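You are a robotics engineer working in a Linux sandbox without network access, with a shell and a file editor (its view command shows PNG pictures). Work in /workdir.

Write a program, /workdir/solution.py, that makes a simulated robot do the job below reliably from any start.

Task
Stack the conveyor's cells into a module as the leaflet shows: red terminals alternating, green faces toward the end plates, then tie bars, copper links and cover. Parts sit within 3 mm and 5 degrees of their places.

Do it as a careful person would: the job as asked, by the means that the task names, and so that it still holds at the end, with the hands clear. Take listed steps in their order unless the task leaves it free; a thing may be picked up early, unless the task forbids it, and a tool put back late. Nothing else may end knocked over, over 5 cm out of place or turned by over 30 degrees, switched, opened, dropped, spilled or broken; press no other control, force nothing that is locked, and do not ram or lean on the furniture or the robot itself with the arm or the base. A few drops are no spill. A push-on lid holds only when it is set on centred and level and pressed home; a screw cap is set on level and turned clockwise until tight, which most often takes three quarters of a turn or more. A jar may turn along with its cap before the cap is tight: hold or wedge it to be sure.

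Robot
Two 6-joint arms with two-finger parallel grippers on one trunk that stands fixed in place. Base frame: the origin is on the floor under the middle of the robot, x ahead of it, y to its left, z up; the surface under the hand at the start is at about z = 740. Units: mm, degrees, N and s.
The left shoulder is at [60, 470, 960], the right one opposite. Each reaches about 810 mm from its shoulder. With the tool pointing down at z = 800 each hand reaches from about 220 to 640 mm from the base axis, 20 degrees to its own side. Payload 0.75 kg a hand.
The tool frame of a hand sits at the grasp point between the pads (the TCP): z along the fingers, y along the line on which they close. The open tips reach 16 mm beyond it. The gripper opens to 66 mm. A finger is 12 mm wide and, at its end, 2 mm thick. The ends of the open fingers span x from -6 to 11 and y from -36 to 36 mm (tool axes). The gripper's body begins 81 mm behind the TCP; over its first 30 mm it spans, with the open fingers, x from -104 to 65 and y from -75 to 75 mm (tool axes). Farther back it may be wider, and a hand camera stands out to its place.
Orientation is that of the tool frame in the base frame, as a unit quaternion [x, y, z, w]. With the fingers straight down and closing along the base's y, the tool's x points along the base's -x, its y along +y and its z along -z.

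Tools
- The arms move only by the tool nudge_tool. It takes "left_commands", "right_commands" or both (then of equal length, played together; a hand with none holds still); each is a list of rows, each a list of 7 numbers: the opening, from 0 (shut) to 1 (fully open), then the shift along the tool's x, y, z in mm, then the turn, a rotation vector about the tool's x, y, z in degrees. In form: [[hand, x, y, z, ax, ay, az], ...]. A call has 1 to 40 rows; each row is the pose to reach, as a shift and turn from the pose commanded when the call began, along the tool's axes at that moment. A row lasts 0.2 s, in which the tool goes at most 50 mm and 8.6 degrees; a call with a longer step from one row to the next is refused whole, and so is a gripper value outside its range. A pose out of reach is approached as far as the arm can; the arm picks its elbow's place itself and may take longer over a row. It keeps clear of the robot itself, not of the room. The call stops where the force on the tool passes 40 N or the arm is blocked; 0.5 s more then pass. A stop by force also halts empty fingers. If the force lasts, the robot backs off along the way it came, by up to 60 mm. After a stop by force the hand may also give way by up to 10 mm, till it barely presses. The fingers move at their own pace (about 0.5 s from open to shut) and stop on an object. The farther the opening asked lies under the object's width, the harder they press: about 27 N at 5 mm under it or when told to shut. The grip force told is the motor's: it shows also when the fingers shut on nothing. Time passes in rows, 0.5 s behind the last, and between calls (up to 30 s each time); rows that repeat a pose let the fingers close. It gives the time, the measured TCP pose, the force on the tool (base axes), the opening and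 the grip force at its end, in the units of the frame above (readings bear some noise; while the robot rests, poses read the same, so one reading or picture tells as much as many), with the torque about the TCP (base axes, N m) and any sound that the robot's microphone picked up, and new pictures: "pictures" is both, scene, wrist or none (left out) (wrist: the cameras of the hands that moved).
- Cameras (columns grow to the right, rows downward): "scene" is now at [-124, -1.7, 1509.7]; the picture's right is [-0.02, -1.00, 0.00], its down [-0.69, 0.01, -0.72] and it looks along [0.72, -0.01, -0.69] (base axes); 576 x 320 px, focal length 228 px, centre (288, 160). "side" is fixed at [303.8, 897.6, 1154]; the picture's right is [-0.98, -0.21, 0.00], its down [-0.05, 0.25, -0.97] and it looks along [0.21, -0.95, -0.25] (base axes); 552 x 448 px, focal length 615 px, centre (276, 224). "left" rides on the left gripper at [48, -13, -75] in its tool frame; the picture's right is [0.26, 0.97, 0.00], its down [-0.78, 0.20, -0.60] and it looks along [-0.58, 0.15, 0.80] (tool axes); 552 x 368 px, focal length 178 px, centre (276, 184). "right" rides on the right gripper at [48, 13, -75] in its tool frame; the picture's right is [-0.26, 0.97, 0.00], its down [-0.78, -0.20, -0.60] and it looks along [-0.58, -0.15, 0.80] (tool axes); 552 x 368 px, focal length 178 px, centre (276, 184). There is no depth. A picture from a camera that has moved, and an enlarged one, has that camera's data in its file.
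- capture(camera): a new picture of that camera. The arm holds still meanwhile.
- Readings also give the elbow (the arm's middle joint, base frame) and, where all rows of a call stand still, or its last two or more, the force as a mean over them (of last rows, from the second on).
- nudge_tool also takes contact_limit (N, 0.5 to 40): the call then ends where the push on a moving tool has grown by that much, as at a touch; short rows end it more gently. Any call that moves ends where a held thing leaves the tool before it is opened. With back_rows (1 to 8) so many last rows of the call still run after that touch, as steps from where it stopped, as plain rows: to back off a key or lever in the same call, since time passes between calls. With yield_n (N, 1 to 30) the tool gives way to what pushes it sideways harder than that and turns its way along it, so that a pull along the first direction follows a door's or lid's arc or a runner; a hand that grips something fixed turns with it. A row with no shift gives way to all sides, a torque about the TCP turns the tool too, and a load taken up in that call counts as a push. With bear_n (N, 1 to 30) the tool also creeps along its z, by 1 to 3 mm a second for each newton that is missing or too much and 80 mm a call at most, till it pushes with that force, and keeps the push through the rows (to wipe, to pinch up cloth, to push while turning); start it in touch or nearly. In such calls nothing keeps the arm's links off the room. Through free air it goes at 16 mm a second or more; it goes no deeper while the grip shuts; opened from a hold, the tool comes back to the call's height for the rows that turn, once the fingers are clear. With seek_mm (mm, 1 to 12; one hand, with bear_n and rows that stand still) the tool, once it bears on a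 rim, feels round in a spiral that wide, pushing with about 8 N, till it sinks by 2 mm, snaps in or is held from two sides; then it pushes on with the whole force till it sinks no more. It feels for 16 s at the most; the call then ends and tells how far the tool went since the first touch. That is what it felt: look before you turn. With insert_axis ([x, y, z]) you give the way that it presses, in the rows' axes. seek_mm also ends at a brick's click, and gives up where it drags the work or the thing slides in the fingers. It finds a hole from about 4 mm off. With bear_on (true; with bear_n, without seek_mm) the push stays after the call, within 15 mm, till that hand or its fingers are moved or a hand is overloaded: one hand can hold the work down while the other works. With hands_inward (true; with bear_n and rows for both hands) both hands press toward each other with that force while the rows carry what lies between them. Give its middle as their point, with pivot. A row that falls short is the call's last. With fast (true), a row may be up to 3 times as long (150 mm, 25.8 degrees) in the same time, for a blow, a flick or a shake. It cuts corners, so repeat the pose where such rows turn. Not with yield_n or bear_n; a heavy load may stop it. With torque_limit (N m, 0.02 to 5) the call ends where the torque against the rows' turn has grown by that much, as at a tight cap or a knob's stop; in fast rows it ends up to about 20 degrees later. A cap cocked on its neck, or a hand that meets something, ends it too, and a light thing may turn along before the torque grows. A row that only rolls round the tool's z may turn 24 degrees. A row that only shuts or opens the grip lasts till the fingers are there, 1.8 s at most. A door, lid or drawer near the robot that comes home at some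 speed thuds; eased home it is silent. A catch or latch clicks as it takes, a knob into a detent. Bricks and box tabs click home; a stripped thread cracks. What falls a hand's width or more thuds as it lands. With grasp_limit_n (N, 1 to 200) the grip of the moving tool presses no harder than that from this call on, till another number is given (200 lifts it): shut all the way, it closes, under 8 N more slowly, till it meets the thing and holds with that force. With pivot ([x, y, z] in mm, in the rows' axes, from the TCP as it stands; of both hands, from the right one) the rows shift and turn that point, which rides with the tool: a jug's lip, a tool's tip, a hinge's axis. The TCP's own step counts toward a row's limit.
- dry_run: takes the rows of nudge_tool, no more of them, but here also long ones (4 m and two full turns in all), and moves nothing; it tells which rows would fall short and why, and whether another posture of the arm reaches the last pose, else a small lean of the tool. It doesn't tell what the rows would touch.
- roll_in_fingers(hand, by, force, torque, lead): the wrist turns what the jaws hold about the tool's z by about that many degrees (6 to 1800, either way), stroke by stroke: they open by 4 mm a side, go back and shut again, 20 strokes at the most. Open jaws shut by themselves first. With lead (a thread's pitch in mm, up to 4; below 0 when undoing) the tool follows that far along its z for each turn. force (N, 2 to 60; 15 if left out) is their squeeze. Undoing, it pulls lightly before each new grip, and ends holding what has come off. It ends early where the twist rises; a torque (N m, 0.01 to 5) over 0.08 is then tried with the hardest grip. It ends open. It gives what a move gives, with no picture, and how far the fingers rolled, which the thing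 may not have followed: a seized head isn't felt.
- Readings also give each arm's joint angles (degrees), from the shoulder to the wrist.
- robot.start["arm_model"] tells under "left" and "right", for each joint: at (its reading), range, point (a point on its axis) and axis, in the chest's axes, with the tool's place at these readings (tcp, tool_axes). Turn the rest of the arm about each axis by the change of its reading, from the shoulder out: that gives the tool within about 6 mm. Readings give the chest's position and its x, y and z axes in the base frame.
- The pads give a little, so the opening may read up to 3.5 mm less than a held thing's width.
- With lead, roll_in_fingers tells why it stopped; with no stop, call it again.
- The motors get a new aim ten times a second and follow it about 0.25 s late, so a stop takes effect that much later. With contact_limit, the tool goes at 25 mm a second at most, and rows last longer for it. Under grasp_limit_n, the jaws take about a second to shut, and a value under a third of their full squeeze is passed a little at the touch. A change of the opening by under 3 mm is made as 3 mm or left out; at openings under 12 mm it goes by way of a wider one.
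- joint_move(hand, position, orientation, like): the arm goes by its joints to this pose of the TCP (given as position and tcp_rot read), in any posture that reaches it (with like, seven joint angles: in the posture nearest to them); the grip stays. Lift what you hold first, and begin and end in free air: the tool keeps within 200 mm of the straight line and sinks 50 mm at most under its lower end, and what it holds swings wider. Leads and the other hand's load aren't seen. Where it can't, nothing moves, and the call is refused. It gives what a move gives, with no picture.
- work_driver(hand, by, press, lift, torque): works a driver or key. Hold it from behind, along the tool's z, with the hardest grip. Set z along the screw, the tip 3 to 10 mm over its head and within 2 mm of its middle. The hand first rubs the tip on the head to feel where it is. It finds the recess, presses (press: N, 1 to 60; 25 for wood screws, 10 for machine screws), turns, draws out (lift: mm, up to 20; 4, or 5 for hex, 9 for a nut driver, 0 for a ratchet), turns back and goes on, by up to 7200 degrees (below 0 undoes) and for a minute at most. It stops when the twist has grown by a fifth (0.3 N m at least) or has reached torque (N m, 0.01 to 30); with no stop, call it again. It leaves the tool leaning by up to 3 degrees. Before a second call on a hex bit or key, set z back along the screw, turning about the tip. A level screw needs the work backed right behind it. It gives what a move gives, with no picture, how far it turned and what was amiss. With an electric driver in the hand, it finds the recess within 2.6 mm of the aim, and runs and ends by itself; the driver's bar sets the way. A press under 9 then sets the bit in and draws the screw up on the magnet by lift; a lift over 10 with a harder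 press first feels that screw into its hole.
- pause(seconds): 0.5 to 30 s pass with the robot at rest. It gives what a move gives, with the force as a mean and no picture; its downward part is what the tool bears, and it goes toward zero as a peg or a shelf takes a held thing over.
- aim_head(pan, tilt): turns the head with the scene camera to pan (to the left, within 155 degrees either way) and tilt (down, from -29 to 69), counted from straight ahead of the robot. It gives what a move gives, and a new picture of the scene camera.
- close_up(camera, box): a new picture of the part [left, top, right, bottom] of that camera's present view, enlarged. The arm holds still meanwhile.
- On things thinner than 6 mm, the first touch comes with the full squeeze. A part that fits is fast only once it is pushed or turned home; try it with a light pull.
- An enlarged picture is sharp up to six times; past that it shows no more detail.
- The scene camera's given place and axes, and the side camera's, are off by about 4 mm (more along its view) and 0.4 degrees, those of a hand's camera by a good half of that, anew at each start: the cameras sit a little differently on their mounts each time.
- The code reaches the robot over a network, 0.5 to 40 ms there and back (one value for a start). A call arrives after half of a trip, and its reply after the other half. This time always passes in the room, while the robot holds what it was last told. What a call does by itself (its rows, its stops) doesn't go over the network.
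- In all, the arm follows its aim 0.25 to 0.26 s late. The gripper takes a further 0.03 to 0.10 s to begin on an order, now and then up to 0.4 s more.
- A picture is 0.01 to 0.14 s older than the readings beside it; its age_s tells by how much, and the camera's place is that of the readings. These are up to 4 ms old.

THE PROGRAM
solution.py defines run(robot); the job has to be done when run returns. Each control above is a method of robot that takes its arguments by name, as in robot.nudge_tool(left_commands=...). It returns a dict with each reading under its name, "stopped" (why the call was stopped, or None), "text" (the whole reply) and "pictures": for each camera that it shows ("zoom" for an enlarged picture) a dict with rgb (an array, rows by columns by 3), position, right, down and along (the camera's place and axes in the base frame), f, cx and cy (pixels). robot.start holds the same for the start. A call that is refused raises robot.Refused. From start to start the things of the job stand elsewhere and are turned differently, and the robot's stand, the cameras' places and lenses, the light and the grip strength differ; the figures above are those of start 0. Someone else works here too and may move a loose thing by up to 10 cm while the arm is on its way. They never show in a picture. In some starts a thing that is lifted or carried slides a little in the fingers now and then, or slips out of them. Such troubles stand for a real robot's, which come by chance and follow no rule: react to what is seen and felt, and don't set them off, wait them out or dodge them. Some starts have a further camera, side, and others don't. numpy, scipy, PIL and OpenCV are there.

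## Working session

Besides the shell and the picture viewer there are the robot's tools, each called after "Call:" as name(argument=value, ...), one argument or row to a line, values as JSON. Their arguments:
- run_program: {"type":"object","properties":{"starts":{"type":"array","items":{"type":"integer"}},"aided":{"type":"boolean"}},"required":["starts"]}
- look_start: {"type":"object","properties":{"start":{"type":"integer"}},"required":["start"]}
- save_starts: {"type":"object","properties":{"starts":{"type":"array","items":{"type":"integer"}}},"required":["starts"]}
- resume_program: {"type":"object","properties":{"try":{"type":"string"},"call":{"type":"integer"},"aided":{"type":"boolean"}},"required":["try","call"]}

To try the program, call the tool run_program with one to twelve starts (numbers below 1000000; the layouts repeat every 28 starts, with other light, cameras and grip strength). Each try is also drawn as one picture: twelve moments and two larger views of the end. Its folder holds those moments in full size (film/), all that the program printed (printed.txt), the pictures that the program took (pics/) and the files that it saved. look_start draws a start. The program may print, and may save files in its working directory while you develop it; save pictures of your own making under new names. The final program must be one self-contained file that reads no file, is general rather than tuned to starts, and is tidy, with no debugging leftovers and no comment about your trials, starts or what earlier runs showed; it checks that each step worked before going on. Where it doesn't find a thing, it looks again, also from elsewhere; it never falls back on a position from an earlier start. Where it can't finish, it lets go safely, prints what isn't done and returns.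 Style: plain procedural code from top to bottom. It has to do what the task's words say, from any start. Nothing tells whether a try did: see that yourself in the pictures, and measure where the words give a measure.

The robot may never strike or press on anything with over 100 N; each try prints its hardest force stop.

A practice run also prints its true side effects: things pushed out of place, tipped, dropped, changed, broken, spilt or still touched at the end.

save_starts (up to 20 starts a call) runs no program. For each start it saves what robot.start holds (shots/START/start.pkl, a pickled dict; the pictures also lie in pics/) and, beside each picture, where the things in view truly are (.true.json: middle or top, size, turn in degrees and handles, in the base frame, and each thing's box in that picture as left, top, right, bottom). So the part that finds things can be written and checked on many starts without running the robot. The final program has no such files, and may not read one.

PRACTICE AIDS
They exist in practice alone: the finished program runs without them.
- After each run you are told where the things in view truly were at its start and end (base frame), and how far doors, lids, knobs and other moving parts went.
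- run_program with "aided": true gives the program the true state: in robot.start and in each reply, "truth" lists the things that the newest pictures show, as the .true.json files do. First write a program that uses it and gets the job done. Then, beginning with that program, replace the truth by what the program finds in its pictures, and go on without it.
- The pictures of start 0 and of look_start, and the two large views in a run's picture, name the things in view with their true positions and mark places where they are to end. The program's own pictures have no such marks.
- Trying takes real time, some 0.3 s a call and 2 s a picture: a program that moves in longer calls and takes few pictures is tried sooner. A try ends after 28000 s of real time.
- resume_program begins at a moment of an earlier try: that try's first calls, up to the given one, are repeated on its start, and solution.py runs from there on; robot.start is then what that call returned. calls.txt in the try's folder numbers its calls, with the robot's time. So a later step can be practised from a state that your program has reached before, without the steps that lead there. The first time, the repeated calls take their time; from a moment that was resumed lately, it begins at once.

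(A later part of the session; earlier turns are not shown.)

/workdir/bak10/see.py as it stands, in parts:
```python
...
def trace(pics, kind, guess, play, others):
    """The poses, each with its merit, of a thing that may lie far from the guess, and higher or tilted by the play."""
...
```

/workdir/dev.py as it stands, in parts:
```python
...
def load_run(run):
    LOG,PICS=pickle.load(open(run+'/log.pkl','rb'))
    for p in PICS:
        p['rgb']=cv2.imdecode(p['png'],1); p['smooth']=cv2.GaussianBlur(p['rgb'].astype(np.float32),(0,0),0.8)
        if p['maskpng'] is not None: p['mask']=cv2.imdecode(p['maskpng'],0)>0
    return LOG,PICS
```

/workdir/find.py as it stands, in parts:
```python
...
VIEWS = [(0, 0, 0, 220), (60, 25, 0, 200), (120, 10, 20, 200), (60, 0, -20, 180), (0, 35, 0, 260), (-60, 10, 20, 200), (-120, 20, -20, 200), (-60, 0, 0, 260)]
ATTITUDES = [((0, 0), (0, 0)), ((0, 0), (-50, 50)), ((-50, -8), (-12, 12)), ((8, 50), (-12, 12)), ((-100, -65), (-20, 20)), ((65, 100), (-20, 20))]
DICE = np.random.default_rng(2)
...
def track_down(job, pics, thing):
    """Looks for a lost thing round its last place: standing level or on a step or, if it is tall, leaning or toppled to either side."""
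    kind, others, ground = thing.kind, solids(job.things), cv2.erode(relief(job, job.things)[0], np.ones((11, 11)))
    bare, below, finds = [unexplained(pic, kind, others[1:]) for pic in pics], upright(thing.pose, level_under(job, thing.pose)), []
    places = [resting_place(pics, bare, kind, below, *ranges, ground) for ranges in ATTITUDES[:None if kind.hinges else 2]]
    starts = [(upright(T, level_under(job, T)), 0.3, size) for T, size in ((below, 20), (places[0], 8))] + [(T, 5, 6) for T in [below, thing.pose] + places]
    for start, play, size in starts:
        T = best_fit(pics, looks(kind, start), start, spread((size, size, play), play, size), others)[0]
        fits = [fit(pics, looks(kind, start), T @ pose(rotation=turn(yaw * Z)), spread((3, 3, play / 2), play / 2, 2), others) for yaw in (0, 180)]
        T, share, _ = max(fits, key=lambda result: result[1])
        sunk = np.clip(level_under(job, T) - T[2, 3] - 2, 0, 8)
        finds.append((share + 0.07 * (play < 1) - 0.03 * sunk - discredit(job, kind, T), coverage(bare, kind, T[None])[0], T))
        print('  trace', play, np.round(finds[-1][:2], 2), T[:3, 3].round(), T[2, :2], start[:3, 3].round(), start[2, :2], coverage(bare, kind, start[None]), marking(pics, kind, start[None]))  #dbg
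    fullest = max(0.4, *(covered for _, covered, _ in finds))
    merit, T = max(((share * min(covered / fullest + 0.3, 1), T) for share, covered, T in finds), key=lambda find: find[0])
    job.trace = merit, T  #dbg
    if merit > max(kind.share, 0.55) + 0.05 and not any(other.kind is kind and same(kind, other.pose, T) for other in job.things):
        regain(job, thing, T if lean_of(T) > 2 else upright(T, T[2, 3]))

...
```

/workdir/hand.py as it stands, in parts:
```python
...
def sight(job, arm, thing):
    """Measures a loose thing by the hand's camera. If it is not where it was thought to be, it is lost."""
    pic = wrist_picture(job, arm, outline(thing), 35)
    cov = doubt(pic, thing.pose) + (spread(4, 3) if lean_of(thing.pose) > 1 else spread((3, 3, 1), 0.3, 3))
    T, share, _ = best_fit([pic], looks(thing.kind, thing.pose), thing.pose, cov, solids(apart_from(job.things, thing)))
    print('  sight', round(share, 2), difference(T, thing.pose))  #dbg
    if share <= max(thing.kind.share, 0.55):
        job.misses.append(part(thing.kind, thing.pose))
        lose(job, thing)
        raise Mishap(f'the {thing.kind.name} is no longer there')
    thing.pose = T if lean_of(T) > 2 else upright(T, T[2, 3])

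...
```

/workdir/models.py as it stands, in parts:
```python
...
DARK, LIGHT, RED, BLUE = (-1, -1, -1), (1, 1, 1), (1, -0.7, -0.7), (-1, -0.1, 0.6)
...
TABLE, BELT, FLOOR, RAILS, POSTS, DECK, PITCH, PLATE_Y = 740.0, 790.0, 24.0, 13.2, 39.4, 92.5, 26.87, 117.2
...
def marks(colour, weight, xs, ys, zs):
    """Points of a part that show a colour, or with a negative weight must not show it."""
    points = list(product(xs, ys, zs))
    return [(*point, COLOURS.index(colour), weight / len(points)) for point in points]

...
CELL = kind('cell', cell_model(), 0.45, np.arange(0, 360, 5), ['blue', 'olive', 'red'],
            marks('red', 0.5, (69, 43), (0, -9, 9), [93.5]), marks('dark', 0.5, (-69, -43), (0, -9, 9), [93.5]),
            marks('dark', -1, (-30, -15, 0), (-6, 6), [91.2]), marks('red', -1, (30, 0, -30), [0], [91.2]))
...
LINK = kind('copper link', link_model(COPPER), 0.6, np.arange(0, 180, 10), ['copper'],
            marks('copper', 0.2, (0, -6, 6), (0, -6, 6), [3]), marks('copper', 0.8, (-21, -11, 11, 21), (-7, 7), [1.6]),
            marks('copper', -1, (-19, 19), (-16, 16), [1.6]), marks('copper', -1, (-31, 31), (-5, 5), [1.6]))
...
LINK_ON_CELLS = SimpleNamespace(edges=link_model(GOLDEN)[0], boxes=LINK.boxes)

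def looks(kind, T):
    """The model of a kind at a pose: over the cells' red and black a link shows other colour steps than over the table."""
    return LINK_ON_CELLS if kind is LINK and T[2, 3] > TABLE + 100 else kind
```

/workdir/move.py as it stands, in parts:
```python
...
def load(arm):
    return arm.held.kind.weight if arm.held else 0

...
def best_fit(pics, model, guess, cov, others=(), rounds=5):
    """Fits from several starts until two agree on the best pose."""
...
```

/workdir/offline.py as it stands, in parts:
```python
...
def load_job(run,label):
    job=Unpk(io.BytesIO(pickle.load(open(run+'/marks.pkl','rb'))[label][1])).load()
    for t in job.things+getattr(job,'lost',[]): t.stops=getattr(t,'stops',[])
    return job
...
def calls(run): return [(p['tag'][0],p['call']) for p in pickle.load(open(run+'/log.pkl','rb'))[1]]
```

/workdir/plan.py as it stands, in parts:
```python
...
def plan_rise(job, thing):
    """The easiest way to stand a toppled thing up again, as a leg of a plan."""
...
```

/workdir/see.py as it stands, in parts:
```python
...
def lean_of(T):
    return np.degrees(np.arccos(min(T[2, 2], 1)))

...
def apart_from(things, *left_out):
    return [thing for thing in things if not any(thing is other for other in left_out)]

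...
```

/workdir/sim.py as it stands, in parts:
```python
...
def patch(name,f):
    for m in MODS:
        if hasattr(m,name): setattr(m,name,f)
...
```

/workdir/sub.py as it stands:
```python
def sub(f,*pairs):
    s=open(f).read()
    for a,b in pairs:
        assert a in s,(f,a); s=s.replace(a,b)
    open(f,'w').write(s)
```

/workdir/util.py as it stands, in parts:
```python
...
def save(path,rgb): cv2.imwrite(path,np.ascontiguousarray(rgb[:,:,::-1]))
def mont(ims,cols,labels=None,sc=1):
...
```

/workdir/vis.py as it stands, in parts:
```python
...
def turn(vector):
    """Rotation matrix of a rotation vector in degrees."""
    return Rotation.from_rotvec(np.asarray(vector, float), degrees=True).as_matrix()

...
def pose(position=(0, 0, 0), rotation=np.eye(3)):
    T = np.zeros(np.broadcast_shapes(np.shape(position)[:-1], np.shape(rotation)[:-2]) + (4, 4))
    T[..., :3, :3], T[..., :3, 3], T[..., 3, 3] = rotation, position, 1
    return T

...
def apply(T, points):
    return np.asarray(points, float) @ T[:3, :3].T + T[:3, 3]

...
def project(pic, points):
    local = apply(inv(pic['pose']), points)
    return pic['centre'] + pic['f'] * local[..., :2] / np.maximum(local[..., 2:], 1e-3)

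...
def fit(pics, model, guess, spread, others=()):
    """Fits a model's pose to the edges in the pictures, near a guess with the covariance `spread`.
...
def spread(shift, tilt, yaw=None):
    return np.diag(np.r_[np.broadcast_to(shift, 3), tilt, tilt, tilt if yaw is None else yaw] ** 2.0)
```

Call:
run_program(
  starts=[112,141,118,115],
)

```text
start 112: the program ran to its end; ended at 173 s after 117 calls; force stops 0; side effects: none; picture: runs/045_start112/film.png
truly, at the start (base frame, mm): green-faced short cell middle [333.0, 117.0, 842.0], turned -180.0 degrees; short cell middle [405.0, 117.0, 842.0], turned -180.0 degrees; short cell middle [477.0, 117.0, 842.0], turned -180.0 degrees; short cell middle [549.0, 117.0, 842.0], turned -180.0 degrees; short cell middle [333.0, 283.0, 842.0], turned -180.0 degrees; short cell middle [405.0, 283.0, 842.0], turned -180.0 degrees; short cell middle [549.0, 283.0, 842.0], turned -180.0 degrees; green-faced short cell middle [477.0, 283.0, 842.0], turned -180.0 degrees; eared end plate middle [663.0, -214.0, 802.0], turned -12.0 degrees; tie bar middle [412.0, -541.0, 745.0], turned -89.0 degrees; eared end plate middle [608.0, -101.0, 802.0], turned 0.0 degrees; tie bar middle [464.0, -539.0, 745.0], turned -84.0 degrees; copper link middle [282.0, -592.0, 745.0], turned 112.0 degrees; copper link middle [360.0, -454.0, 745.0], turned -114.0 degrees; copper link middle [286.0, -519.0, 745.0], turned 72.0 degrees; copper link middle [308.0, -714.0, 745.0], turned -10.0 degrees
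truly, at the end (base frame, mm): green-faced short cell middle [406.0, 119.0, 811.0], turned 0.0 degrees; short cell middle [453.0, -250.0, 816.0], turned -1.0 degrees; short cell middle [477.0, 117.0, 842.0], turned -180.0 degrees; short cell middle [549.0, 117.0, 842.0], turned -180.0 degrees; short cell middle [333.0, 283.0, 842.0], turned -180.0 degrees; short cell middle [405.0, 283.0, 842.0], turned -180.0 degrees; short cell middle [549.0, 283.0, 842.0], turned -180.0 degrees; green-faced short cell middle [477.0, 283.0, 842.0], turned -180.0 degrees; eared end plate middle [663.0, -214.0, 802.0], turned -12.0 degrees; tie bar middle [412.0, -541.0, 745.0], turned -89.0 degrees; eared end plate middle [608.0, -101.0, 802.0], turned 0.0 degrees; tie bar middle [464.0, -539.0, 745.0], turned -84.0 degrees; copper link middle [282.0, -592.0, 745.0], turned 112.0 degrees; copper link middle [360.0, -454.0, 745.0], turned -114.0 degrees; copper link middle [286.0, -519.0, 745.0], turned 72.0 degrees; copper link middle [308.0, -714.0, 745.0], turned -10.0 degrees

start 141: the program ran to its end; ended at 206 s after 102 calls; force stops 0; side effects: none; picture: runs/045_start141/film.png
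truly, at the start (base frame, mm): green-faced short cell middle [333.0, 167.0, 842.0], turned -180.0 degrees; short cell middle [405.0, 167.0, 842.0], turned -180.0 degrees; short cell middle [477.0, 167.0, 842.0], turned -180.0 degrees; short cell middle [549.0, 167.0, 842.0], turned -180.0 degrees; short cell middle [333.0, 333.0, 842.0], turned -180.0 degrees; short cell middle [405.0, 333.0, 842.0], turned -180.0 degrees; short cell middle [549.0, 333.0, 842.0], turned -180.0 degrees; green-faced short cell middle [477.0, 333.0, 842.0], turned -180.0 degrees; eared end plate middle [655.0, -165.0, 802.0], turned 0.0 degrees; tie bar middle [400.0, -455.0, 745.0], turned -90.0 degrees; eared end plate middle [590.0, -58.0, 802.0], turned 5.0 degrees; tie bar middle [454.0, -482.0, 745.0], turned -89.0 degrees; copper link middle [297.0, -157.0, 745.0], turned -64.0 degrees; copper link middle [293.0, -403.0, 745.0], turned 97.0 degrees; copper link middle [299.0, -515.0, 745.0], turned -153.0 degrees; copper link middle [350.0, -643.0, 745.0], turned 8.0 degrees
truly, at the end (base frame, mm): green-faced short cell middle [405.0, 168.0, 811.0], turned -1.0 degrees; short cell middle [435.0, -55.0, 816.0], turned 0.0 degrees; short cell middle [477.0, 167.0, 842.0], turned -180.0 degrees; short cell middle [549.0, 167.0, 842.0], turned -180.0 degrees; short cell middle [333.0, 333.0, 842.0], turned -180.0 degrees; short cell middle [405.0, 333.0, 842.0], turned -180.0 degrees; short cell middle [549.0, 333.0, 842.0], turned -180.0 degrees; green-faced short cell middle [477.0, 333.0, 842.0], turned -180.0 degrees; eared end plate middle [655.0, -165.0, 802.0], turned 0.0 degrees; tie bar middle [400.0, -455.0, 745.0], turned -90.0 degrees; eared end plate middle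 [590.0, -58.0, 802.0], turned 5.0 degrees; tie bar middle [454.0, -482.0, 745.0], turned -89.0 degrees; copper link middle [297.0, -157.0, 745.0], turned -64.0 degrees; copper link middle [293.0, -403.0, 745.0], turned 97.0 degrees; copper link middle [299.0, -515.0, 745.0], turned -153.0 degrees; copper link middle [350.0, -643.0, 745.0], turned 8.0 degrees

start 118: the program ran to its end; ended at 318 s after 144 calls; force stops 0; side effects: none; picture: runs/045_start118/film.png
truly, at the start (base frame, mm): green-faced short cell middle [333.0, 217.0, 842.0], turned -180.0 degrees; short cell middle [405.0, 217.0, 842.0], turned -180.0 degrees; short cell middle [477.0, 217.0, 842.0], turned -180.0 degrees; short cell middle [549.0, 217.0, 842.0], turned -180.0 degrees; short cell middle [333.0, 383.0, 842.0], turned -180.0 degrees; short cell middle [405.0, 383.0, 842.0], turned -180.0 degrees; short cell middle [549.0, 383.0, 842.0], turned -180.0 degrees; green-faced short cell middle [477.0, 383.0, 842.0], turned -180.0 degrees; eared end plate middle [667.0, -129.0, 802.0], turned 0.0 degrees; tie bar middle [399.0, -389.0, 745.0], turned -86.0 degrees; eared end plate middle [601.0, -30.0, 802.0], turned 12.0 degrees; tie bar middle [448.0, -402.0, 745.0], turned -87.0 degrees; copper link middle [295.0, -239.0, 745.0], turned -73.0 degrees; copper link middle [305.0, -92.0, 745.0], turned 117.0 degrees; copper link middle [323.0, -411.0, 745.0], turned -76.0 degrees; copper link middle [282.0, -488.0, 745.0], turned -83.0 degrees
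truly, at the end (base frame, mm): green-faced short cell middle [386.0, 217.0, 811.0], turned 180.0 degrees; short cell middle [435.0, -2.0, 816.0], turned 0.0 degrees; short cell middle [477.0, 217.0, 842.0], turned -180.0 degrees; short cell middle [549.0, 217.0, 842.0], turned -180.0 degrees; short cell middle [333.0, 383.0, 842.0], turned -180.0 degrees; short cell middle [405.0, 383.0, 842.0], turned -180.0 degrees; short cell middle [549.0, 383.0, 842.0], turned -180.0 degrees; green-faced short cell middle [477.0, 383.0, 842.0], turned -180.0 degrees; eared end plate middle [667.0, -129.0, 802.0], turned 0.0 degrees; tie bar middle [399.0, -389.0, 745.0], turned -86.0 degrees; eared end plate middle [601.0, -30.0, 802.0], turned 12.0 degrees; tie bar middle [448.0, -402.0, 745.0], turned -87.0 degrees; copper link middle [295.0, -239.0, 745.0], turned -73.0 degrees; copper link middle [305.0, -92.0, 745.0], turned 117.0 degrees; copper link middle [323.0, -411.0, 745.0], turned -76.0 degrees; copper link middle [282.0, -488.0, 745.0], turned -83.0 degrees

start 115: the program ran to its end; ended at 175 s after 111 calls; force stops 0; side effects: none; picture: runs/045_start115/film.png
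truly, at the start (base frame, mm): green-faced short cell middle [333.0, 67.0, 842.0], turned -180.0 degrees; short cell middle [405.0, 67.0, 842.0], turned -180.0 degrees; short cell middle [477.0, 67.0, 842.0], turned -180.0 degrees; short cell middle [549.0, 67.0, 842.0], turned -180.0 degrees; short cell middle [333.0, 233.0, 842.0], turned -180.0 degrees; short cell middle [405.0, 233.0, 842.0], turned -180.0 degrees; short cell middle [549.0, 233.0, 842.0], turned -180.0 degrees; green-faced short cell middle [477.0, 233.0, 842.0], turned -180.0 degrees; eared end plate middle [610.0, -333.0, 802.0], turned 2.0 degrees; tie bar middle [400.0, -555.0, 745.0], turned -90.0 degrees; eared end plate middle [672.0, -174.0, 802.0], turned 12.0 degrees; tie bar middle [458.0, -549.0, 745.0], turned -87.0 degrees; copper link middle [290.0, -400.0, 745.0], turned -9.0 degrees; copper link middle [372.0, -741.0, 745.0], turned 119.0 degrees; copper link middle [347.0, -540.0, 745.0], turned 73.0 degrees; copper link middle [294.0, -700.0, 745.0], turned -56.0 degrees
truly, at the end (base frame, mm): green-faced short cell middle [387.0, 71.0, 811.0], turned 20.0 degrees; short cell middle [455.0, -230.0, 816.0], turned -30.0 degrees; short cell middle [477.0, 67.0, 842.0], turned -180.0 degrees; short cell middle [549.0, 67.0, 842.0], turned -180.0 degrees; short cell middle [333.0, 233.0, 842.0], turned -180.0 degrees; short cell middle [405.0, 233.0, 842.0], turned -180.0 degrees; short cell middle [549.0, 233.0, 842.0], turned -180.0 degrees; green-faced short cell middle [477.0, 233.0, 842.0], turned -180.0 degrees; eared end plate middle [610.0, -333.0, 802.0], turned 2.0 degrees; tie bar middle [400.0, -555.0, 745.0], turned -90.0 degrees; eared end plate middle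 [672.0, -174.0, 802.0], turned 12.0 degrees; tie bar middle [458.0, -549.0, 745.0], turned -87.0 degrees; copper link middle [290.0, -400.0, 745.0], turned -9.0 degrees; copper link middle [372.0, -741.0, 745.0], turned 119.0 degrees; copper link middle [347.0, -540.0, 745.0], turned 73.0 degrees; copper link middle [294.0, -700.0, 745.0], turned -56.0 degrees
```

```bash
cd /workdir && for s in 112 141 118 115; do echo "--- $s"; sed -n '/TOPPLE/,$p' runs/045_start$s/out.txt | grep -v "trace\|travel\|hunt" | cut -c1-150 | head -50; done
```

```text
--- 112
TOPPLE 5.182178739800411 4.597427740392629 0.44963771022901344 22
  sight 0.91 [-0.43 -0.26  0.17 -0.16 -0.1  -0.24]
  gap 26.2 31.4 [-0.36 -0.86 -0.65  0.5  -0.08 -0.13]
  held 0.86 [ 0.18 -0.43  0.49  0.09  0.34 -0.23] [0.47 0.29 0.15 0.21 0.29 0.09] 1 26.2
LOST cell [329.13 116.1  819.  ]
FOUND cell [337.27 119.13 804.49] 80 [  8.14   3.03 -14.51 114.24   1.48 136.02]
== flat0 call 117 t 172 wall 269 cpu 42 {'joint_move': 8, 'aim_head': 1, 'close_up': 46, 'nudge_tool': 159}
STATE [337.0, 119.0, 804.0] 80 -0.02 0
== end call 117 t 172 wall 269 cpu 42 {'joint_move': 8, 'aim_head': 1, 'close_up': 46, 'nudge_tool': 159}
--- 141
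TOPPLE 5.182178739800411 4.901742948132593 0.2651637773806712 22
  sight 0.91 [-0.36  0.19 -0.43 -0.03 -0.18  0.03]
  gap 26.2 22.8 [-0.49  0.23  0.23 -0.28  0.2   0.01]
  held 0.85 [ 0.08 -0.51  0.51  0.07  0.04 -0.09] [0.47 0.35 0.18 0.24 0.29 0.1 ] 0 26.2
LOST cell [333.72 157.   819.  ]
FOUND cell [338.94 152.48 810.47] 84 [  5.21  -4.52  -8.53 118.69   1.07 131.56]
== flat0 call 102 t 206 wall 345 cpu 81 {'joint_move': 7, 'aim_head': 2, 'close_up': 43, 'nudge_tool': 202}
STATE [339.0, 152.0, 810.0] 84 -0.03 0
== end call 102 t 206 wall 345 cpu 81 {'joint_move': 7, 'aim_head': 2, 'close_up': 43, 'nudge_tool': 202}
--- 118
TOPPLE 5.182178739800411 -9.98137968432804 1.2363629286330546 22
  sight 0.88 [-0.62  0.42 -0.33  0.24 -0.14  0.  ]
  gap 26.1 24.9 [ 0.18  1.36 -0.08  0.92  0.6   0.08]
  held 0.82 [-0.16 -0.1   0.39  0.07 -0.45  0.14] [0.47 0.42 0.21 0.28 0.29 0.11] 1 26.1
LOST cell [323.9  214.53 819.  ]
FOUND cell [332.24 212.11 788.89] 54 [  8.35  -2.42 -30.11  81.16   1.37 158.52]
== flat0 call 91 t 171 wall 265 cpu 51 {'joint_move': 7, 'aim_head': 2, 'close_up': 37, 'nudge_tool': 155}
STATE [332.0, 212.0, 789.0] 54 -0.01 0
PLAN RISE l c8 h-46 slip 0 cell [332.24 212.11 788.89]
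  sight 0.48 [8.24 4.23 5.92 1.35 2.44 0.67]
LOST cell [332.24 212.11 788.89]
carry: the cell is no longer there
FAILED
FOUND cell [325.2 210.9 808.4] 81 [-7.04 -1.21 19.51 -2.46 26.71 -2.63]
STATE [325.0, 211.0, 808.0] 81 -0.04 0
PLAN RISE l c9 h-43 slip 0 cell [325.2 210.9 808.4]
  sight 0.74 [-0.01  3.54  0.21  4.76  4.32  2.89]
  sight 0.68 [ 4.46 -3.71  3.1  -0.81 -3.19 -0.6 ]
  gap 0.0 [ 0.4  -0.29  1.33 -0.22 -0.43  0.03]
tip_up: the fingers have shut on nothing
LOST cell [329.65 210.73 811.71]
FOUND cell [326.54 206.94 830.44] 99 [-3.11 -3.79 18.73  1.33 16.99  1.6 ]
STATE [327.0, 207.0, 830.0] 99 0.03 0
== end call 144 t 318 wall 484 cpu 116 {'joint_move': 7, 'aim_head': 2, 'close_up': 56, 'nudge_tool': 290}
--- 115
TOPPLE 5.182178739800411 -12.39305631580571 1.017239854788146 22
  sight 0.9 [-0.43 -0.32  0.8   0.11 -0.11 -0.14]
  gap 26.2 33.0 [ 0.18  0.21  0.17  0.65 -0.37 -0.05]
  held 0.84 [ 0.22 -0.21  0.44  0.11 -0.27  0.08] [0.47 0.41 0.2  0.28 0.29 0.11] 1 26.2
LOST cell [320.26  68.97 819.  ]
FOUND cell [330.75  71.   821.43] 98 [  10.49    2.03    2.43 -134.12   -2.28 -117.3 ]
== flat0 call 111 t 175 wall 263 cpu 44 {'joint_move': 6, 'aim_head': 2, 'close_up': 41, 'nudge_tool': 157}
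STATE [331.0, 71.0, 821.0] 98 0.04 0
== end call 111 t 175 wall 263 cpu 44 {'joint_move': 6, 'aim_head': 2, 'close_up': 41, 'nudge_tool': 157}
```

```bash
cd /workdir && python3 - <<'EOF'
from offline import *
run='runs/045_start118'
print([c for c in calls(run) if c[1]>85])
LOG,P=load_run(run); ims=[]
for p in P:
    if p['call']>85 and p['tag']=='left': ims.append((p['rgb'],str(p['call'])))
save('tmp/m.png',mont([i[0] for i in ims[:9]],3,[i[1] for i in ims[:9]],0.8))
EOF
cat see.py
```

```text
[('s', 88), ('s', 89), ('s', 90), ('s', 91), ('l', 93), ('s', 95), ('s', 96), ('s', 97), ('s', 98), ('l', 100), ('l', 102), ('s', 117), ('s', 118), ('s', 119), ('s', 120), ('l', 122), ('l', 124), ('l', 126), ('l', 128), ('l', 130), ('r', 133), ('r', 135), ('r', 137), ('r', 139), ('s', 141), ('s', 142), ('s', 143), ('s', 144)]
from models import *

def colour_maps(pic):
    """How well each pixel shows each of COLOURS, with the table taken as white."""
    if 'maps' not in pic:
        some = pic['smooth'][::4, ::4].reshape(-1, 3)
        some = some[(np.ptp(some, axis=1) < 0.3 * some.max(1)) & (some.max(1) > 60)]
        white = np.median(some[some.sum(1) >= np.median(some.sum(1))], 0) if len(some) > 50 else np.full(3, 180.0)
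        r, g, b = np.moveaxis(pic['smooth'] / white, 2, 0)
        top = np.maximum.reduce([r, g, b]) + 0.05

        def above(value, level, soft=0.1):
            return np.clip((value - level) / soft + 0.5, 0, 1)
        warm, pale = (g - b) / top, 1 - above((top - 0.05 - np.minimum.reduce([r, g, b])) / top, 0.3)
        pic['maps'] = np.stack([above((r - g) / top, 0.3) * (1 - above(warm, 0.12)),
                                above((r - b) / top, 0.24) * above(warm, 0.06, 0.06) * above((r - g) / top, 0.08),
                                above((g - r) / top, 0.3) * above(b / g.clip(0.1), 0.75) * above(warm, -0.03),
                                1 - above(top, 0.36, 0.12), above(top, 0.33) * (1 - above(top, 0.72, 0.2)) * pale,
                                above(warm, 0.08) * above(r / g.clip(0.1), 0.65), above((b - r) / top, 0.3) * above(-warm, 0.05), 1 - above(top, 0.84, 0.12)], 2)
        if 'mask' in pic:
            pic['maps'][pic['mask']] = 0
    return pic['maps']

def colour_at(pics, points, colour, outside=0):
    """The strength of a colour at points in space, by the picture that shows it best."""
    best = outside
    for pic in pics:
        maps, uv = colour_maps(pic), np.rint(project(pic, points)).astype(int)
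        inside = ((uv >= 0) & (uv < maps.shape[1::-1])).all(-1)
        best = np.maximum(best, np.where(inside, maps[uv[..., 1] * inside, uv[..., 0] * inside, colour], outside))
    return best

def doubt(pic, T):
    """Covariance of where a thing at T appears, from that of the camera's pose."""
    A = lever(T[:3, 3] - pic['pose'][:3, 3])
    return A @ pic['doubt'] @ A.T

def candidates(pics, kind, level, area, count, others):
    """Upright poses on a level, within an area (lowest and highest corner), at which the kind's marks show best."""
    anchor, seeds = kind.marks[0, :3], []
    for pic in pics:
        rows, columns = np.nonzero(colour_maps(pic)[..., int(kind.marks[0, 3])] > 0.5)
        pixels = np.c_[columns, rows]
        seeds.append(on_level(pic, pixels[rays(pic, pixels)[:, 2] < -0.2], level + anchor[2]))
    seeds = np.vstack(seeds)
    seeds = seeds[((seeds[:, :2] > area[0]) & (seeds[:, :2] < area[1])).all(1)]
    seeds = seeds[np.unique(np.rint(seeds[:, :2] / 4) @ [1, 1000], return_index=True)[1]]
    seeds = seeds[~hidden(pics[0]['pose'][:3, 3], seeds, [(T, boxes + [[-2], [2]]) for T, boxes in others])]
    found = []
    for yaw in kind.yaws:
        R = turn(yaw * Z)
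        score = colour_at(pics, seeds[:, None] + (kind.marks[:, :3] - anchor) @ R.T, kind.marks[:, 3].astype(int)) @ kind.marks[:, 4]
        found.append(np.c_[score, seeds - R @ anchor, np.full(len(seeds), yaw)][score > 0.35])
    found, best = np.vstack(found), []
    while len(found) and len(best) < count:
        top = found[found[:, 0].argmax()]
        best.append((top[0], pose(top[1:4], turn(top[4] * Z))))
        found = found[(np.linalg.norm(found[:, 1:3] - top[1:3], axis=1) > 14) | (np.abs(np.sin(np.radians(found[:, 4] - top[4]))) > 0.4)]
    return best

def part(kind, T, merit=0):
    return SimpleNamespace(kind=kind, pose=T, merit=merit, fixed=False, olive=0, green=False, stops=[], failures=[])

def upright(T, level):
    return pose(np.r_[T[:2, 3], level], turn(np.degrees(np.arctan2(T[1, 0], T[0, 0])) * Z))

def lean_of(T):
    return np.degrees(np.arccos(min(T[2, 2], 1)))

def tipped(kind, T, angle):
    """A pose tipped by an angle over one of the long edges of the foot."""
    edge = np.multiply.outer(np.copysign(kind.boxes[0, 1, 1], -angle), Y)
    return T @ pose(edge, turn(np.multiply.outer(angle, X))) @ pose(-edge)

def solids(things):
    return [(thing.pose, thing.kind.boxes) for thing in things]

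def apart_from(things, *left_out):
    return [thing for thing in things if not any(thing is other for other in left_out)]

def same(kind, A, B):
    """Whether two poses of a kind overlap too much to be two things."""
    return (np.abs(apply(inv(A), B[:3, 3])[:2]) < np.maximum(kind.edges[:, :2].max(0) * [1.2, 1.5], 14)).all()

def detect(pics, kind, level, area, count, known=()):
    """Up to `count` new things of a kind that the pictures show, the surest first."""
    results, others = [], solids(known)
    for score, guess in candidates(pics, kind, level, area, 2 * count + 4, others):
        if any(thing.kind is kind and same(kind, thing.pose, guess) for thing in known):
            continue
        T, share, _ = fit(pics, looks(kind, guess), guess, doubt(pics[0], guess) + spread((4, 4, 0.5), 0.1, 1.5 * (kind.yaws[1] - kind.yaws[0]) ** 0.7), others)
        if share > kind.share:
            results.append(part(kind, upright(T, level), score * share))
    things = []
    for thing in sorted(results, key=lambda thing: -thing.merit):
        if thing.merit > 0.9 * kind.share and not any(same(kind, other.pose, thing.pose) for other in things):
            things.append(thing)
    return things[:count]

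def unexplained(pic, kind, others):
    """A picture with one map: 1 where it shows the skin of a kind, -1 where it doesn't, and 0 where other solids stand."""
    value = 2 * colour_maps(pic)[..., kind.skin].max(2) - 1
    for T, boxes in others:
        for box in boxes:
            cv2.fillConvexPoly(value, cv2.convexHull(project(pic, apply(T, list(product(*box.T)))).clip(-9000, 9000).astype(np.int32)), 0)
    return {**pic, 'maps': value[..., None]}

def coverage(pics, kind, poses):
    """For each pose, the sum of such maps over the faces in view of a kind's first box, counted in its largest faces."""
    (lo, hi), total = kind.boxes[0], 0
    for axis, side in product(range(3), (0, 1)):
        if (axis, side) != (2, 1) or not kind.hinges:
            points = np.array(list(product(*(np.linspace(a, b, 13)[1::2] if k != axis else [(a, b)[side]] for k, (a, b) in enumerate(zip(lo, hi))))))
            points = (poses[:, :3] @ np.c_[points, np.ones(36)].T).transpose(0, 2, 1)
            facing = np.maximum((unit(pics[0]['pose'][:3, 3] - points[:, 0]) * poses[:, :3, axis]).sum(1) * (2 * side - 1), 0)
            values = np.array([colour_at([pic], points, 0, -2) for pic in pics]).max(0)
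            total += facing * np.where(values > -2, values, 0).mean(1) * (hi - lo).min() / (hi - lo)[axis]
    return total

def marking(pics, kind, poses):
    """For each pose, how well the pictures show the marks of a kind on its top, as far as that faces the camera."""
    marks = kind.marks[kind.marks[:, 2] > kind.boxes[0, 1, 2] - 1]
    points = (poses[:, :3] @ np.c_[marks[:, :3], np.ones(len(marks))].T).transpose(0, 2, 1)
    facing = (unit(pics[0]['pose'][:3, 3] - poses[:, :3, 3]) * poses[:, :3, 2]).sum(1)
    return (colour_at(pics, points, marks[:, 3].astype(int)) @ marks[:, 4]) * (facing > 0.15)
```

View /workdir/tmp/m.png

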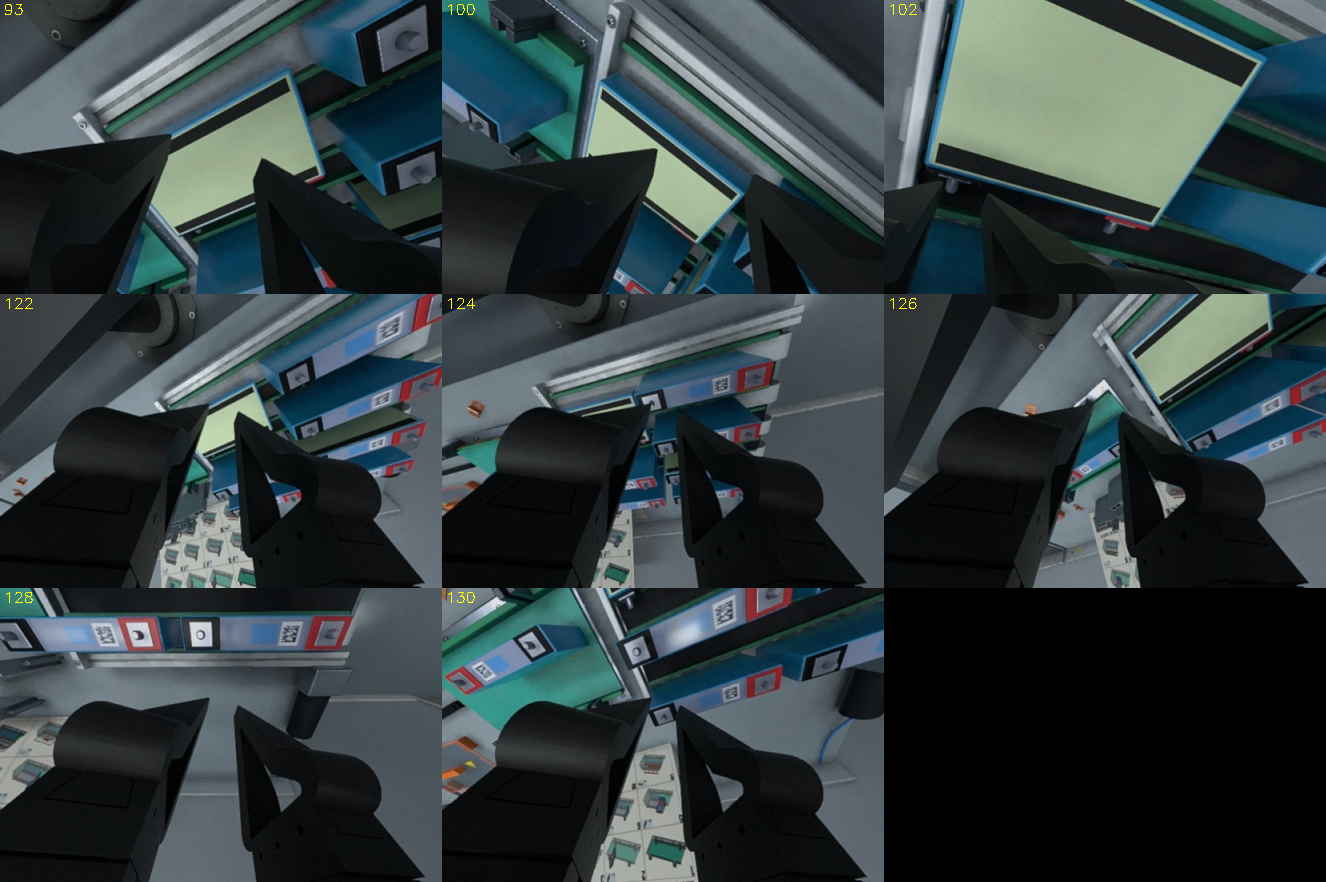

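```bash
cd /workdir && cat a49.sh a49.py; python3 - <<'EOF'
from offline import *
LOG,P=load_run('runs/045_start118')
p=[p for p in P if p['call']==102][0]
T=pose((386-52,217,811.25),turn(90*Z)@turn(90*X)); print(T)
ys=np.arange(-80,80,0.2); zs=np.arange(110,-10,-0.2)
pts=np.stack([np.meshgrid(ys,zs)[0],np.full((len(zs),len(ys)),13.25),np.meshgrid(ys,zs)[1]],-1)
uv=project(p,apply(T,pts.reshape(-1,3))).reshape(len(zs),len(ys),2).astype(np.float32)
save('tmp/m.png',cv2.remap(p['rgb'],uv[...,0],uv[...,1],cv2.INTER_LINEAR))
EOF
```

```text
#!/bin/sh
export OPENBLAS_NUM_THREADS=1
A=""; B=""; n=0; for s in "$@"; do n=$((n+1)); if [ $((n%2)) = 1 ]; then A="$A $s"; else B="$B $s"; fi; done
python3 a49.py cA $A > tmp/cA.txt 2>&1 & python3 a49.py cB $B > tmp/cB.txt 2>&1; wait
python3 -c "
from offline import *
a,b=[pickle.load(open('tmp/c%s.pkl'%x,'rb')) for x in 'AB']; ims=[x for pair in zip(a,b+[None]) for x in pair if x]
save('tmp/m.png',mont([i[0] for i in ims],4,[i[1] for i in ims],1))"
"""track_down on tmp/cases: a49.py out k[:w] ..."""
from offline import *
import find as F, sys
ims=[]
for arg in sys.argv[2:]:
    k,w=(arg+':').split(':')[:2]
    run,n,T,pics,wrist=pickle.load(open('tmp/cases/%s.pkl'%k,'rb')); kind=KINDS[n]
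    if w: pics=[wrist[int(w)]]
    job=load_job('runs/'+run,'end'); job.misses=[]
    if not hasattr(job,'conveyor'): job.conveyor=job.furniture[-1][1][0]
    thing=part(kind,T,1); job.lost=[thing]; job.stack=job.stack[:sum(np.abs((U-job.base.pose)[:2,3]).max()<120 and U[2,3]>760 and U[2,3]<770 and abs(U[0,3]-job.base.pose[0,3])<5 for n,U in pics[0]['things'])]
    job.things=[job.base]+[part(KINDS[n],U) for n,U in pics[0]['things'][1:]]; others=solids(job.things)
    t=time.time(); print(arg,run,kind.name,T[:3,3]); F.track_down(job,pics,thing); merit,T=job.trace; print('   => %.2f'%merit,T[:3,3].round(),T[2,:2],'%.1fs'%(time.time()-t))
    c=apply(T,(0,0,50)); p=max(pics,key=lambda p:p['f']*(np.abs(project(p,c)-np.array(p['rgb'].shape[1::-1])/2)<np.array(p['rgb'].shape[1::-1])/2.3).all())
    im=overlay(p,kind,T,others,im=p['rgb'].copy()); size=np.array((300,230))*p['f']/np.linalg.norm(c-p['pose'][:3,3])/1.1
    im=cv2.resize(cv2.getRectSubPix(im,tuple(int(x) for x in size),tuple(float(x) for x in project(p,c))),(300,230))
    ims.append((im,'%s %.2f'%(arg,merit)))
pickle.dump(ims,open('tmp/%s.pkl'%sys.argv[1],'wb'))
[[  0.    -0.     1.   334.  ]
 [  1.     0.    -0.   217.  ]
 [  0.     1.     0.   811.25]
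 [  0.     0.     0.     1.  ]]
```

View /workdir/tmp/m.png

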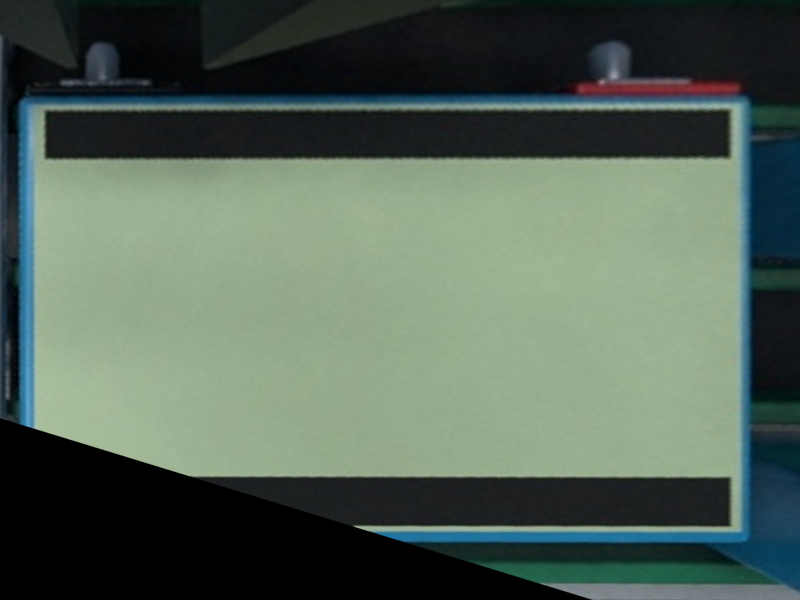

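```bash
cd /workdir && grep -n "looks(" *.py | grep -v "^a[0-9]\|^solution\|^exp" | cut -c1-200; cat > tmp/e.py <<'EOF'
from sub import sub
sub('models.py',
('''
def looks(kind, T):
    """The model of a kind at a pose: over the cells' red and black a link shows other colour steps than over the table."""
    return LINK_ON_CELLS if kind is LINK and T[2, 3] > TABLE + 100 else kind''',
'''STRIPES = [patch([(-69.1, 13.25, z), (69.1, 13.25, z), (69.1, 13.25, z + 9.9), (-69.1, 13.25, z + 9.9)], Y, DARK, 4) for z in (3.2, 78.1)]
GREEN_FACE_UP = SimpleNamespace(edges=np.vstack([CELL.edges, *STRIPES]), boxes=CELL.boxes)

def looks(kind, T, green=False):
    """The model of a kind at a pose: a toppled cell may show its green face,
    and over the cells' red and black a link shows other colour steps than over the table."""
    if green and T[2, 1] > 0.4:
        return GREEN_FACE_UP
    return LINK_ON_CELLS if kind is LINK and T[2, 3] > TABLE + 100 else kind'''))
sub('hand.py',('''best_fit([pic], looks(thing.kind, thing.pose), thing.pose, cov,''','''best_fit([pic], looks(thing.kind, thing.pose, thing.green), thing.pose, cov,'''))
sub('find.py',
('''((-100, -65), (-20, 20)), ((65, 100), (-20, 20))]''','''((-100, -65), (-20, 20)), ((65, 100), (-20, 20)),
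             ((-90, -90), (0, 0)), ((90, 90), (0, 0))]'''),
('''for T, size in ((below, 20), (places[0], 8))] + [(T, 5, 6) for T in [below, thing.pose] + places]''','''for T, size in ((below, 20), (places[0], 8))]
    starts += [(T, 5, 6) for T in [below, thing.pose] + places[:6]] + [(T, 0.5, 8) for T in places[6:]]'''),
('''        T = best_fit(pics, looks(kind, start), start, spread((size, size, play), play, size), others)[0]
        fits = [fit(pics, looks(kind, start), T @ pose(rotation=turn(yaw * Z)), spread((3, 3, play / 2), play / 2, 2), others) for yaw in (0, 180)]
''','''        T = best_fit(pics, looks(kind, start, thing.green), start, spread((size, size, play), play, size), others)[0]
        fits = [fit(pics, looks(kind, T, thing.green), T, spread((3, 3, play / 2), play / 2, 2), others) for T in (T, T @ pose(rotation=turn(180 * Z)))]
'''))
EOF
PYTHONPATH=. python3 tmp/e.py; cat > a59.py <<'EOF'
from offline import *
import find as F, sys
ims=[]
for s in sys.argv[1:]:
    run='runs/045_start'+s; LOG,P=load_run(run); job=load_job(run,'flat0'); n=pickle.load(open(run+'/marks.pkl','rb'))['flat0'][0]
    pics=[p for p in P if p['tag']=='scene' and n-4<p['call']<=n]
    A=[t for t in job.things if lean_of(t.pose)>20][0]; job.things=apart_from(job.things,A); job.lost=[A]; job.misses=[]
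    A.pose=pose((325,A.pose[1,3],819),turn(90*Z)); t=time.time(); F.track_down(job,pics,A); print(s,'=>',job.trace[0],A.pose[:3,3],A.pose[2,:2],time.time()-t, plan_rise(job,A).cost)
EOF
python3 a59.py 112 141 | cut -c1-140 > tmp/cA.txt & python3 a59.py 118 115 | cut -c1-140 > tmp/cB.txt; wait; cat tmp/cA.txt tmp/cB.txt
```

```text
find.py:132:        T = best_fit(pics, looks(kind, start), start, spread((size, size, play), play, size), others)[0]
find.py:133:        fits = [fit(pics, looks(kind, start), T @ pose(rotation=turn(yaw * Z)), spread((3, 3, play / 2), play / 2, 2), others) for yaw in (0, 180)]
hand.py:24:    T, share, _ = best_fit([pic], looks(thing.kind, thing.pose), thing.pose, cov, solids(apart_from(job.things, thing)))
hand.py:43:    T, share, information = best_fit([pic], looks(thing.kind, gripped), gripped, cov, others)
hand.py:47:            wider = best_fit([pic], looks(thing.kind, gripped), lifted(thing.pose, -drop), wide, others, 12)
hand.py:263:        T, share, _ = best_fit([pic], looks(thing.kind, thing.pose), thing.pose, spread((1.5, 1.5, 0.1), 0.05, 1), solids(apart_from(job.things, thing)))
models.py:112:def looks(kind, T):
move.py:251:    edges = np.vstack([placed(looks(thing.kind, thing.pose).edges, inv(origin) @ thing.pose) for thing in things])
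see.py:91:        T, share, _ = fit(pics, looks(kind, guess), guess, doubt(pics[0], guess) + spread((4, 4, 0.5), 0.1, 1.5 * (kind.yaws[1] - kind.yaws[0]) ** 0.7), others)
  trace 0.3 [ 0.54 -0.39] [298. 107. 790.] [0. 0.] [325. 119. 790.] [0. 0.] [-0.21] [0.]
  trace 0.3 [0.43 0.43] [377. 107. 790.] [-0. -0.] [386. 112. 790.] [0. 0.] [0.41] [-0.58]
  trace 5 [ 0.5  -0.25] [308. 111. 801.] [ 0.11 -0.18] [325. 119. 790.] [0. 0.] [-0.21] [0.]
  trace 5 [0.55 0.38] [338. 112. 806.] [0.15 0.38] [325. 119. 819.] [0. 0.] [0.09] [0.]
  trace 5 [0.51 0.58] [354. 112. 800.] [0.13 0.18] [386. 112. 798.] [0. 0.] [0.57] [0.22]
  trace 5 [0.51 0.58] [352. 112. 803.] [0.13 0.17] [377. 117. 809.] [0.15 0.  ] [0.57] [0.17]
  trace 5 [0.6 0.6] [334. 111. 807.] [-0.16 -0.64] [345. 109. 813.] [-0.07 -0.7 ] [0.78] [0.25]
  trace 5 [0.64 0.46] [318. 108. 820.] [0.34 0.7 ] [339. 109. 809.] [0.05 0.51] [0.91] [0.05]
  trace 5 [0.6  0.53] [409. 109. 838.] [ 0.05 -0.98] [419. 119. 829.] [ 0.13 -0.99] [0.82] [0.17]
  trace 5 [0.72 0.69] [332. 111. 813.] [ 0.06 -0.99] [341. 116. 812.] [0.02 0.95] [0.89] [-0.]
  trace 0.5 [0.67 0.45] [426. 114. 823.] [-0.  1.] [421. 110. 823.] [ 0. -1.] [0.76] [0.27]
  trace 0.5 [0.89 0.71] [343. 118. 811.] [-0. -1.] [339. 120. 811.] [0. 1.] [0.86] [0.]
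FOUND cell [342.88 118.19 811.37] 92 [  17.88   -0.94   -7.63 -128.55   -0.47 -125.02]
112 => 0.8945302515820424 [342.88 118.19 811.37] [-0. -1.] 25.13911271095276 inf
  trace 0.3 [ 0.54 -0.33] [302. 139. 790.] [ 0.01 -0.  ] [325. 152. 790.] [0. 0.] [0.12] [-0.1]
  trace 0.3 [0.41 0.38] [381. 153. 790.] [-0. -0.] [376. 153. 790.] [0. 0.] [0.23] [0.08]
  trace 5 [ 0.47 -0.22] [316. 155. 794.] [ 0.17 -0.17] [325. 152. 790.] [0. 0.] [0.12] [-0.1]
  trace 5 [ 0.49 -0.2 ] [314. 155. 796.] [ 0.17 -0.17] [325. 152. 819.] [0. 0.] [0.2] [0.]
  trace 5 [0.5  0.38] [349. 155. 797.] [0.26 0.37] [376. 153. 798.] [0. 0.] [0.45] [0.2]
  trace 5 [0.5  0.38] [346. 154. 801.] [0.25 0.36] [356. 150. 810.] [0.16 0.  ] [0.5] [0.24]
  trace 5 [0.69 0.38] [326. 150. 811.] [-0.25 -0.83] [329. 139. 829.] [-0.11 -0.76] [0.74] [0.]
  trace 5 [0.62 0.28] [318. 142. 833.] [-0.06 -0.74] [329. 140. 829.] [0.12 0.75] [0.75] [0.]
  trace 5 [0.58 0.45] [405. 146. 846.] [ 0.01 -0.98] [427. 155. 828.] [ 0.01 -0.98] [0.74] [0.03]
  trace 5 [0.73 0.67] [351. 158. 810.] [0.01 1.  ] [345. 157. 821.] [0.01 1.  ] [0.77] [-0.]
  trace 0.5 [0.61 0.41] [440. 152. 811.] [0. 1.] [428. 157. 811.] [ 0. -1.] [0.64] [0.04]
  trace 0.5 [0.8  0.67] [350. 158. 811.] [0. 1.] [351. 160. 811.] [0. 1.] [0.72] [0.]
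FOUND cell [350.36 158.21 811.2 ] 91 [25.36  5.74 -7.8  -0.23 91.39  0.66]
141 => 0.7998558119880603 [350.36 158.21 811.2 ] [0. 1.] 26.04619264602661 inf
  trace 0.3 [ 0.44 -0.42] [291. 190. 790.] [ 0. -0.] [325. 212. 790.] [0. 0.] [-0.08] [0.]
  trace 0.3 [0.43 0.44] [368. 212. 790.] [0.   0.01] [377. 213. 790.] [0. 0.] [0.5] [-0.8]
  trace 5 [ 0.39 -0.07] [317. 206. 801.] [-0.09  0.43] [325. 212. 790.] [0. 0.] [-0.08] [0.]
  trace 5 [0.53 0.66] [332. 207. 818.] [0.11 0.37] [325. 212. 819.] [0. 0.] [0.22] [0.]
  trace 5 [0.58 0.68] [342. 209. 806.] [0.02 0.39] [377. 213. 798.] [0. 0.] [0.58] [0.37]
  trace 5 [0.55 0.65] [337. 210. 813.] [-0.29 -0.33] [350. 207. 814.] [0.21 0.  ] [0.56] [0.48]
  trace 5 [0.71 0.63] [329. 211. 793.] [ 0.04 -0.82] [331. 215. 810.] [ 0.03 -0.73] [0.77] [0.03]
  trace 5 [0.51 0.76] [329. 205. 816.] [0.01 0.7 ] [330. 207. 813.] [0.06 0.75] [0.83] [0.23]
  trace 5 [0.47 0.6 ] [405. 209. 828.] [-0.06 -0.97] [415. 213. 828.] [ 0.01 -0.98] [0.89] [0.]
  trace 5 [0.78 0.88] [342. 212. 806.] [-0.03 -0.99] [334. 215. 818.] [0.01 1.  ] [0.97] [-0.]
  trace 0.5 [0.47 0.53] [403. 211. 811.] [-0. -1.] [416. 215. 811.] [ 0. -1.] [0.8] [0.]
  trace 0.5 [0.82 0.92] [337. 216. 811.] [0. 1.] [338. 222. 811.] [0. 1.] [0.94] [0.]
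FOUND cell [337.15 215.69 810.91] 91 [12.15  3.58 -8.09 -0.07 91.4   0.4 ]
118 => 0.815199450374027 [337.15 215.69 810.91] [0. 1.] 25.390408754348755 inf
  trace 0.3 [ 0.41 -0.42] [289.  67. 790.] [ 0. -0.] [325.  71. 790.] [0. 0.] [-0.02] [0.]
  trace 0.3 [0.49 0.49] [367.  63. 790.] [0.01 0.01] [354.  60. 790.] [0. 0.] [0.46] [0.14]
  trace 5 [0.57 0.44] [326.  63. 812.] [-0.03 -0.38] [325.  71. 790.] [0. 0.] [-0.02] [0.]
  trace 5 [0.56 0.61] [332.  64. 817.] [0.05 0.38] [325.  71. 819.] [0. 0.] [0.3] [0.]
  trace 5 [0.58 0.58] [338.  64. 809.] [-0.05 -0.39] [354.  60. 810.] [0. 0.] [0.56] [0.48]
  trace 5 [0.57 0.58] [339.  64. 807.] [-0.05 -0.39] [373.  71. 803.] [0.07 0.  ] [0.57] [0.44]
  trace 5 [0.72 0.72] [327.  64. 817.] [-0.06 -0.71] [330.  71. 810.] [-0.03 -0.77] [0.87] [0.]
  trace 5 [0.66 0.55] [321.  64. 813.] [-0.08 -0.65] [330.  69. 810.] [0.03 0.74] [0.89] [0.04]
  trace 5 [0.47 0.59] [400.  63. 835.] [-0.08 -0.96] [412.  80. 831.] [-0.05 -0.98] [0.89] [0.]
  trace 5 [0.78 0.88] [336.  73. 814.] [-0.04 -0.99] [331.  71. 819.] [0.01 1.  ] [0.91] [-0.]
  trace 0.5 [0.47 0.48] [401.  63. 811.] [ 0. -1.] [416.  78. 811.] [ 0. -1.] [0.79] [0.]
  trace 0.5 [0.83 0.75] [336.  73. 811.] [0. 1.] [337.  68. 811.] [0. 1.] [0.9] [0.]
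FOUND cell [335.65  72.84 811.19] 91 [10.65  1.84 -7.81 -0.73 91.38  0.93]
115 => 0.8336591832971676 [335.65  72.84 811.19] [0. 1.] 25.56199836730957 inf
```

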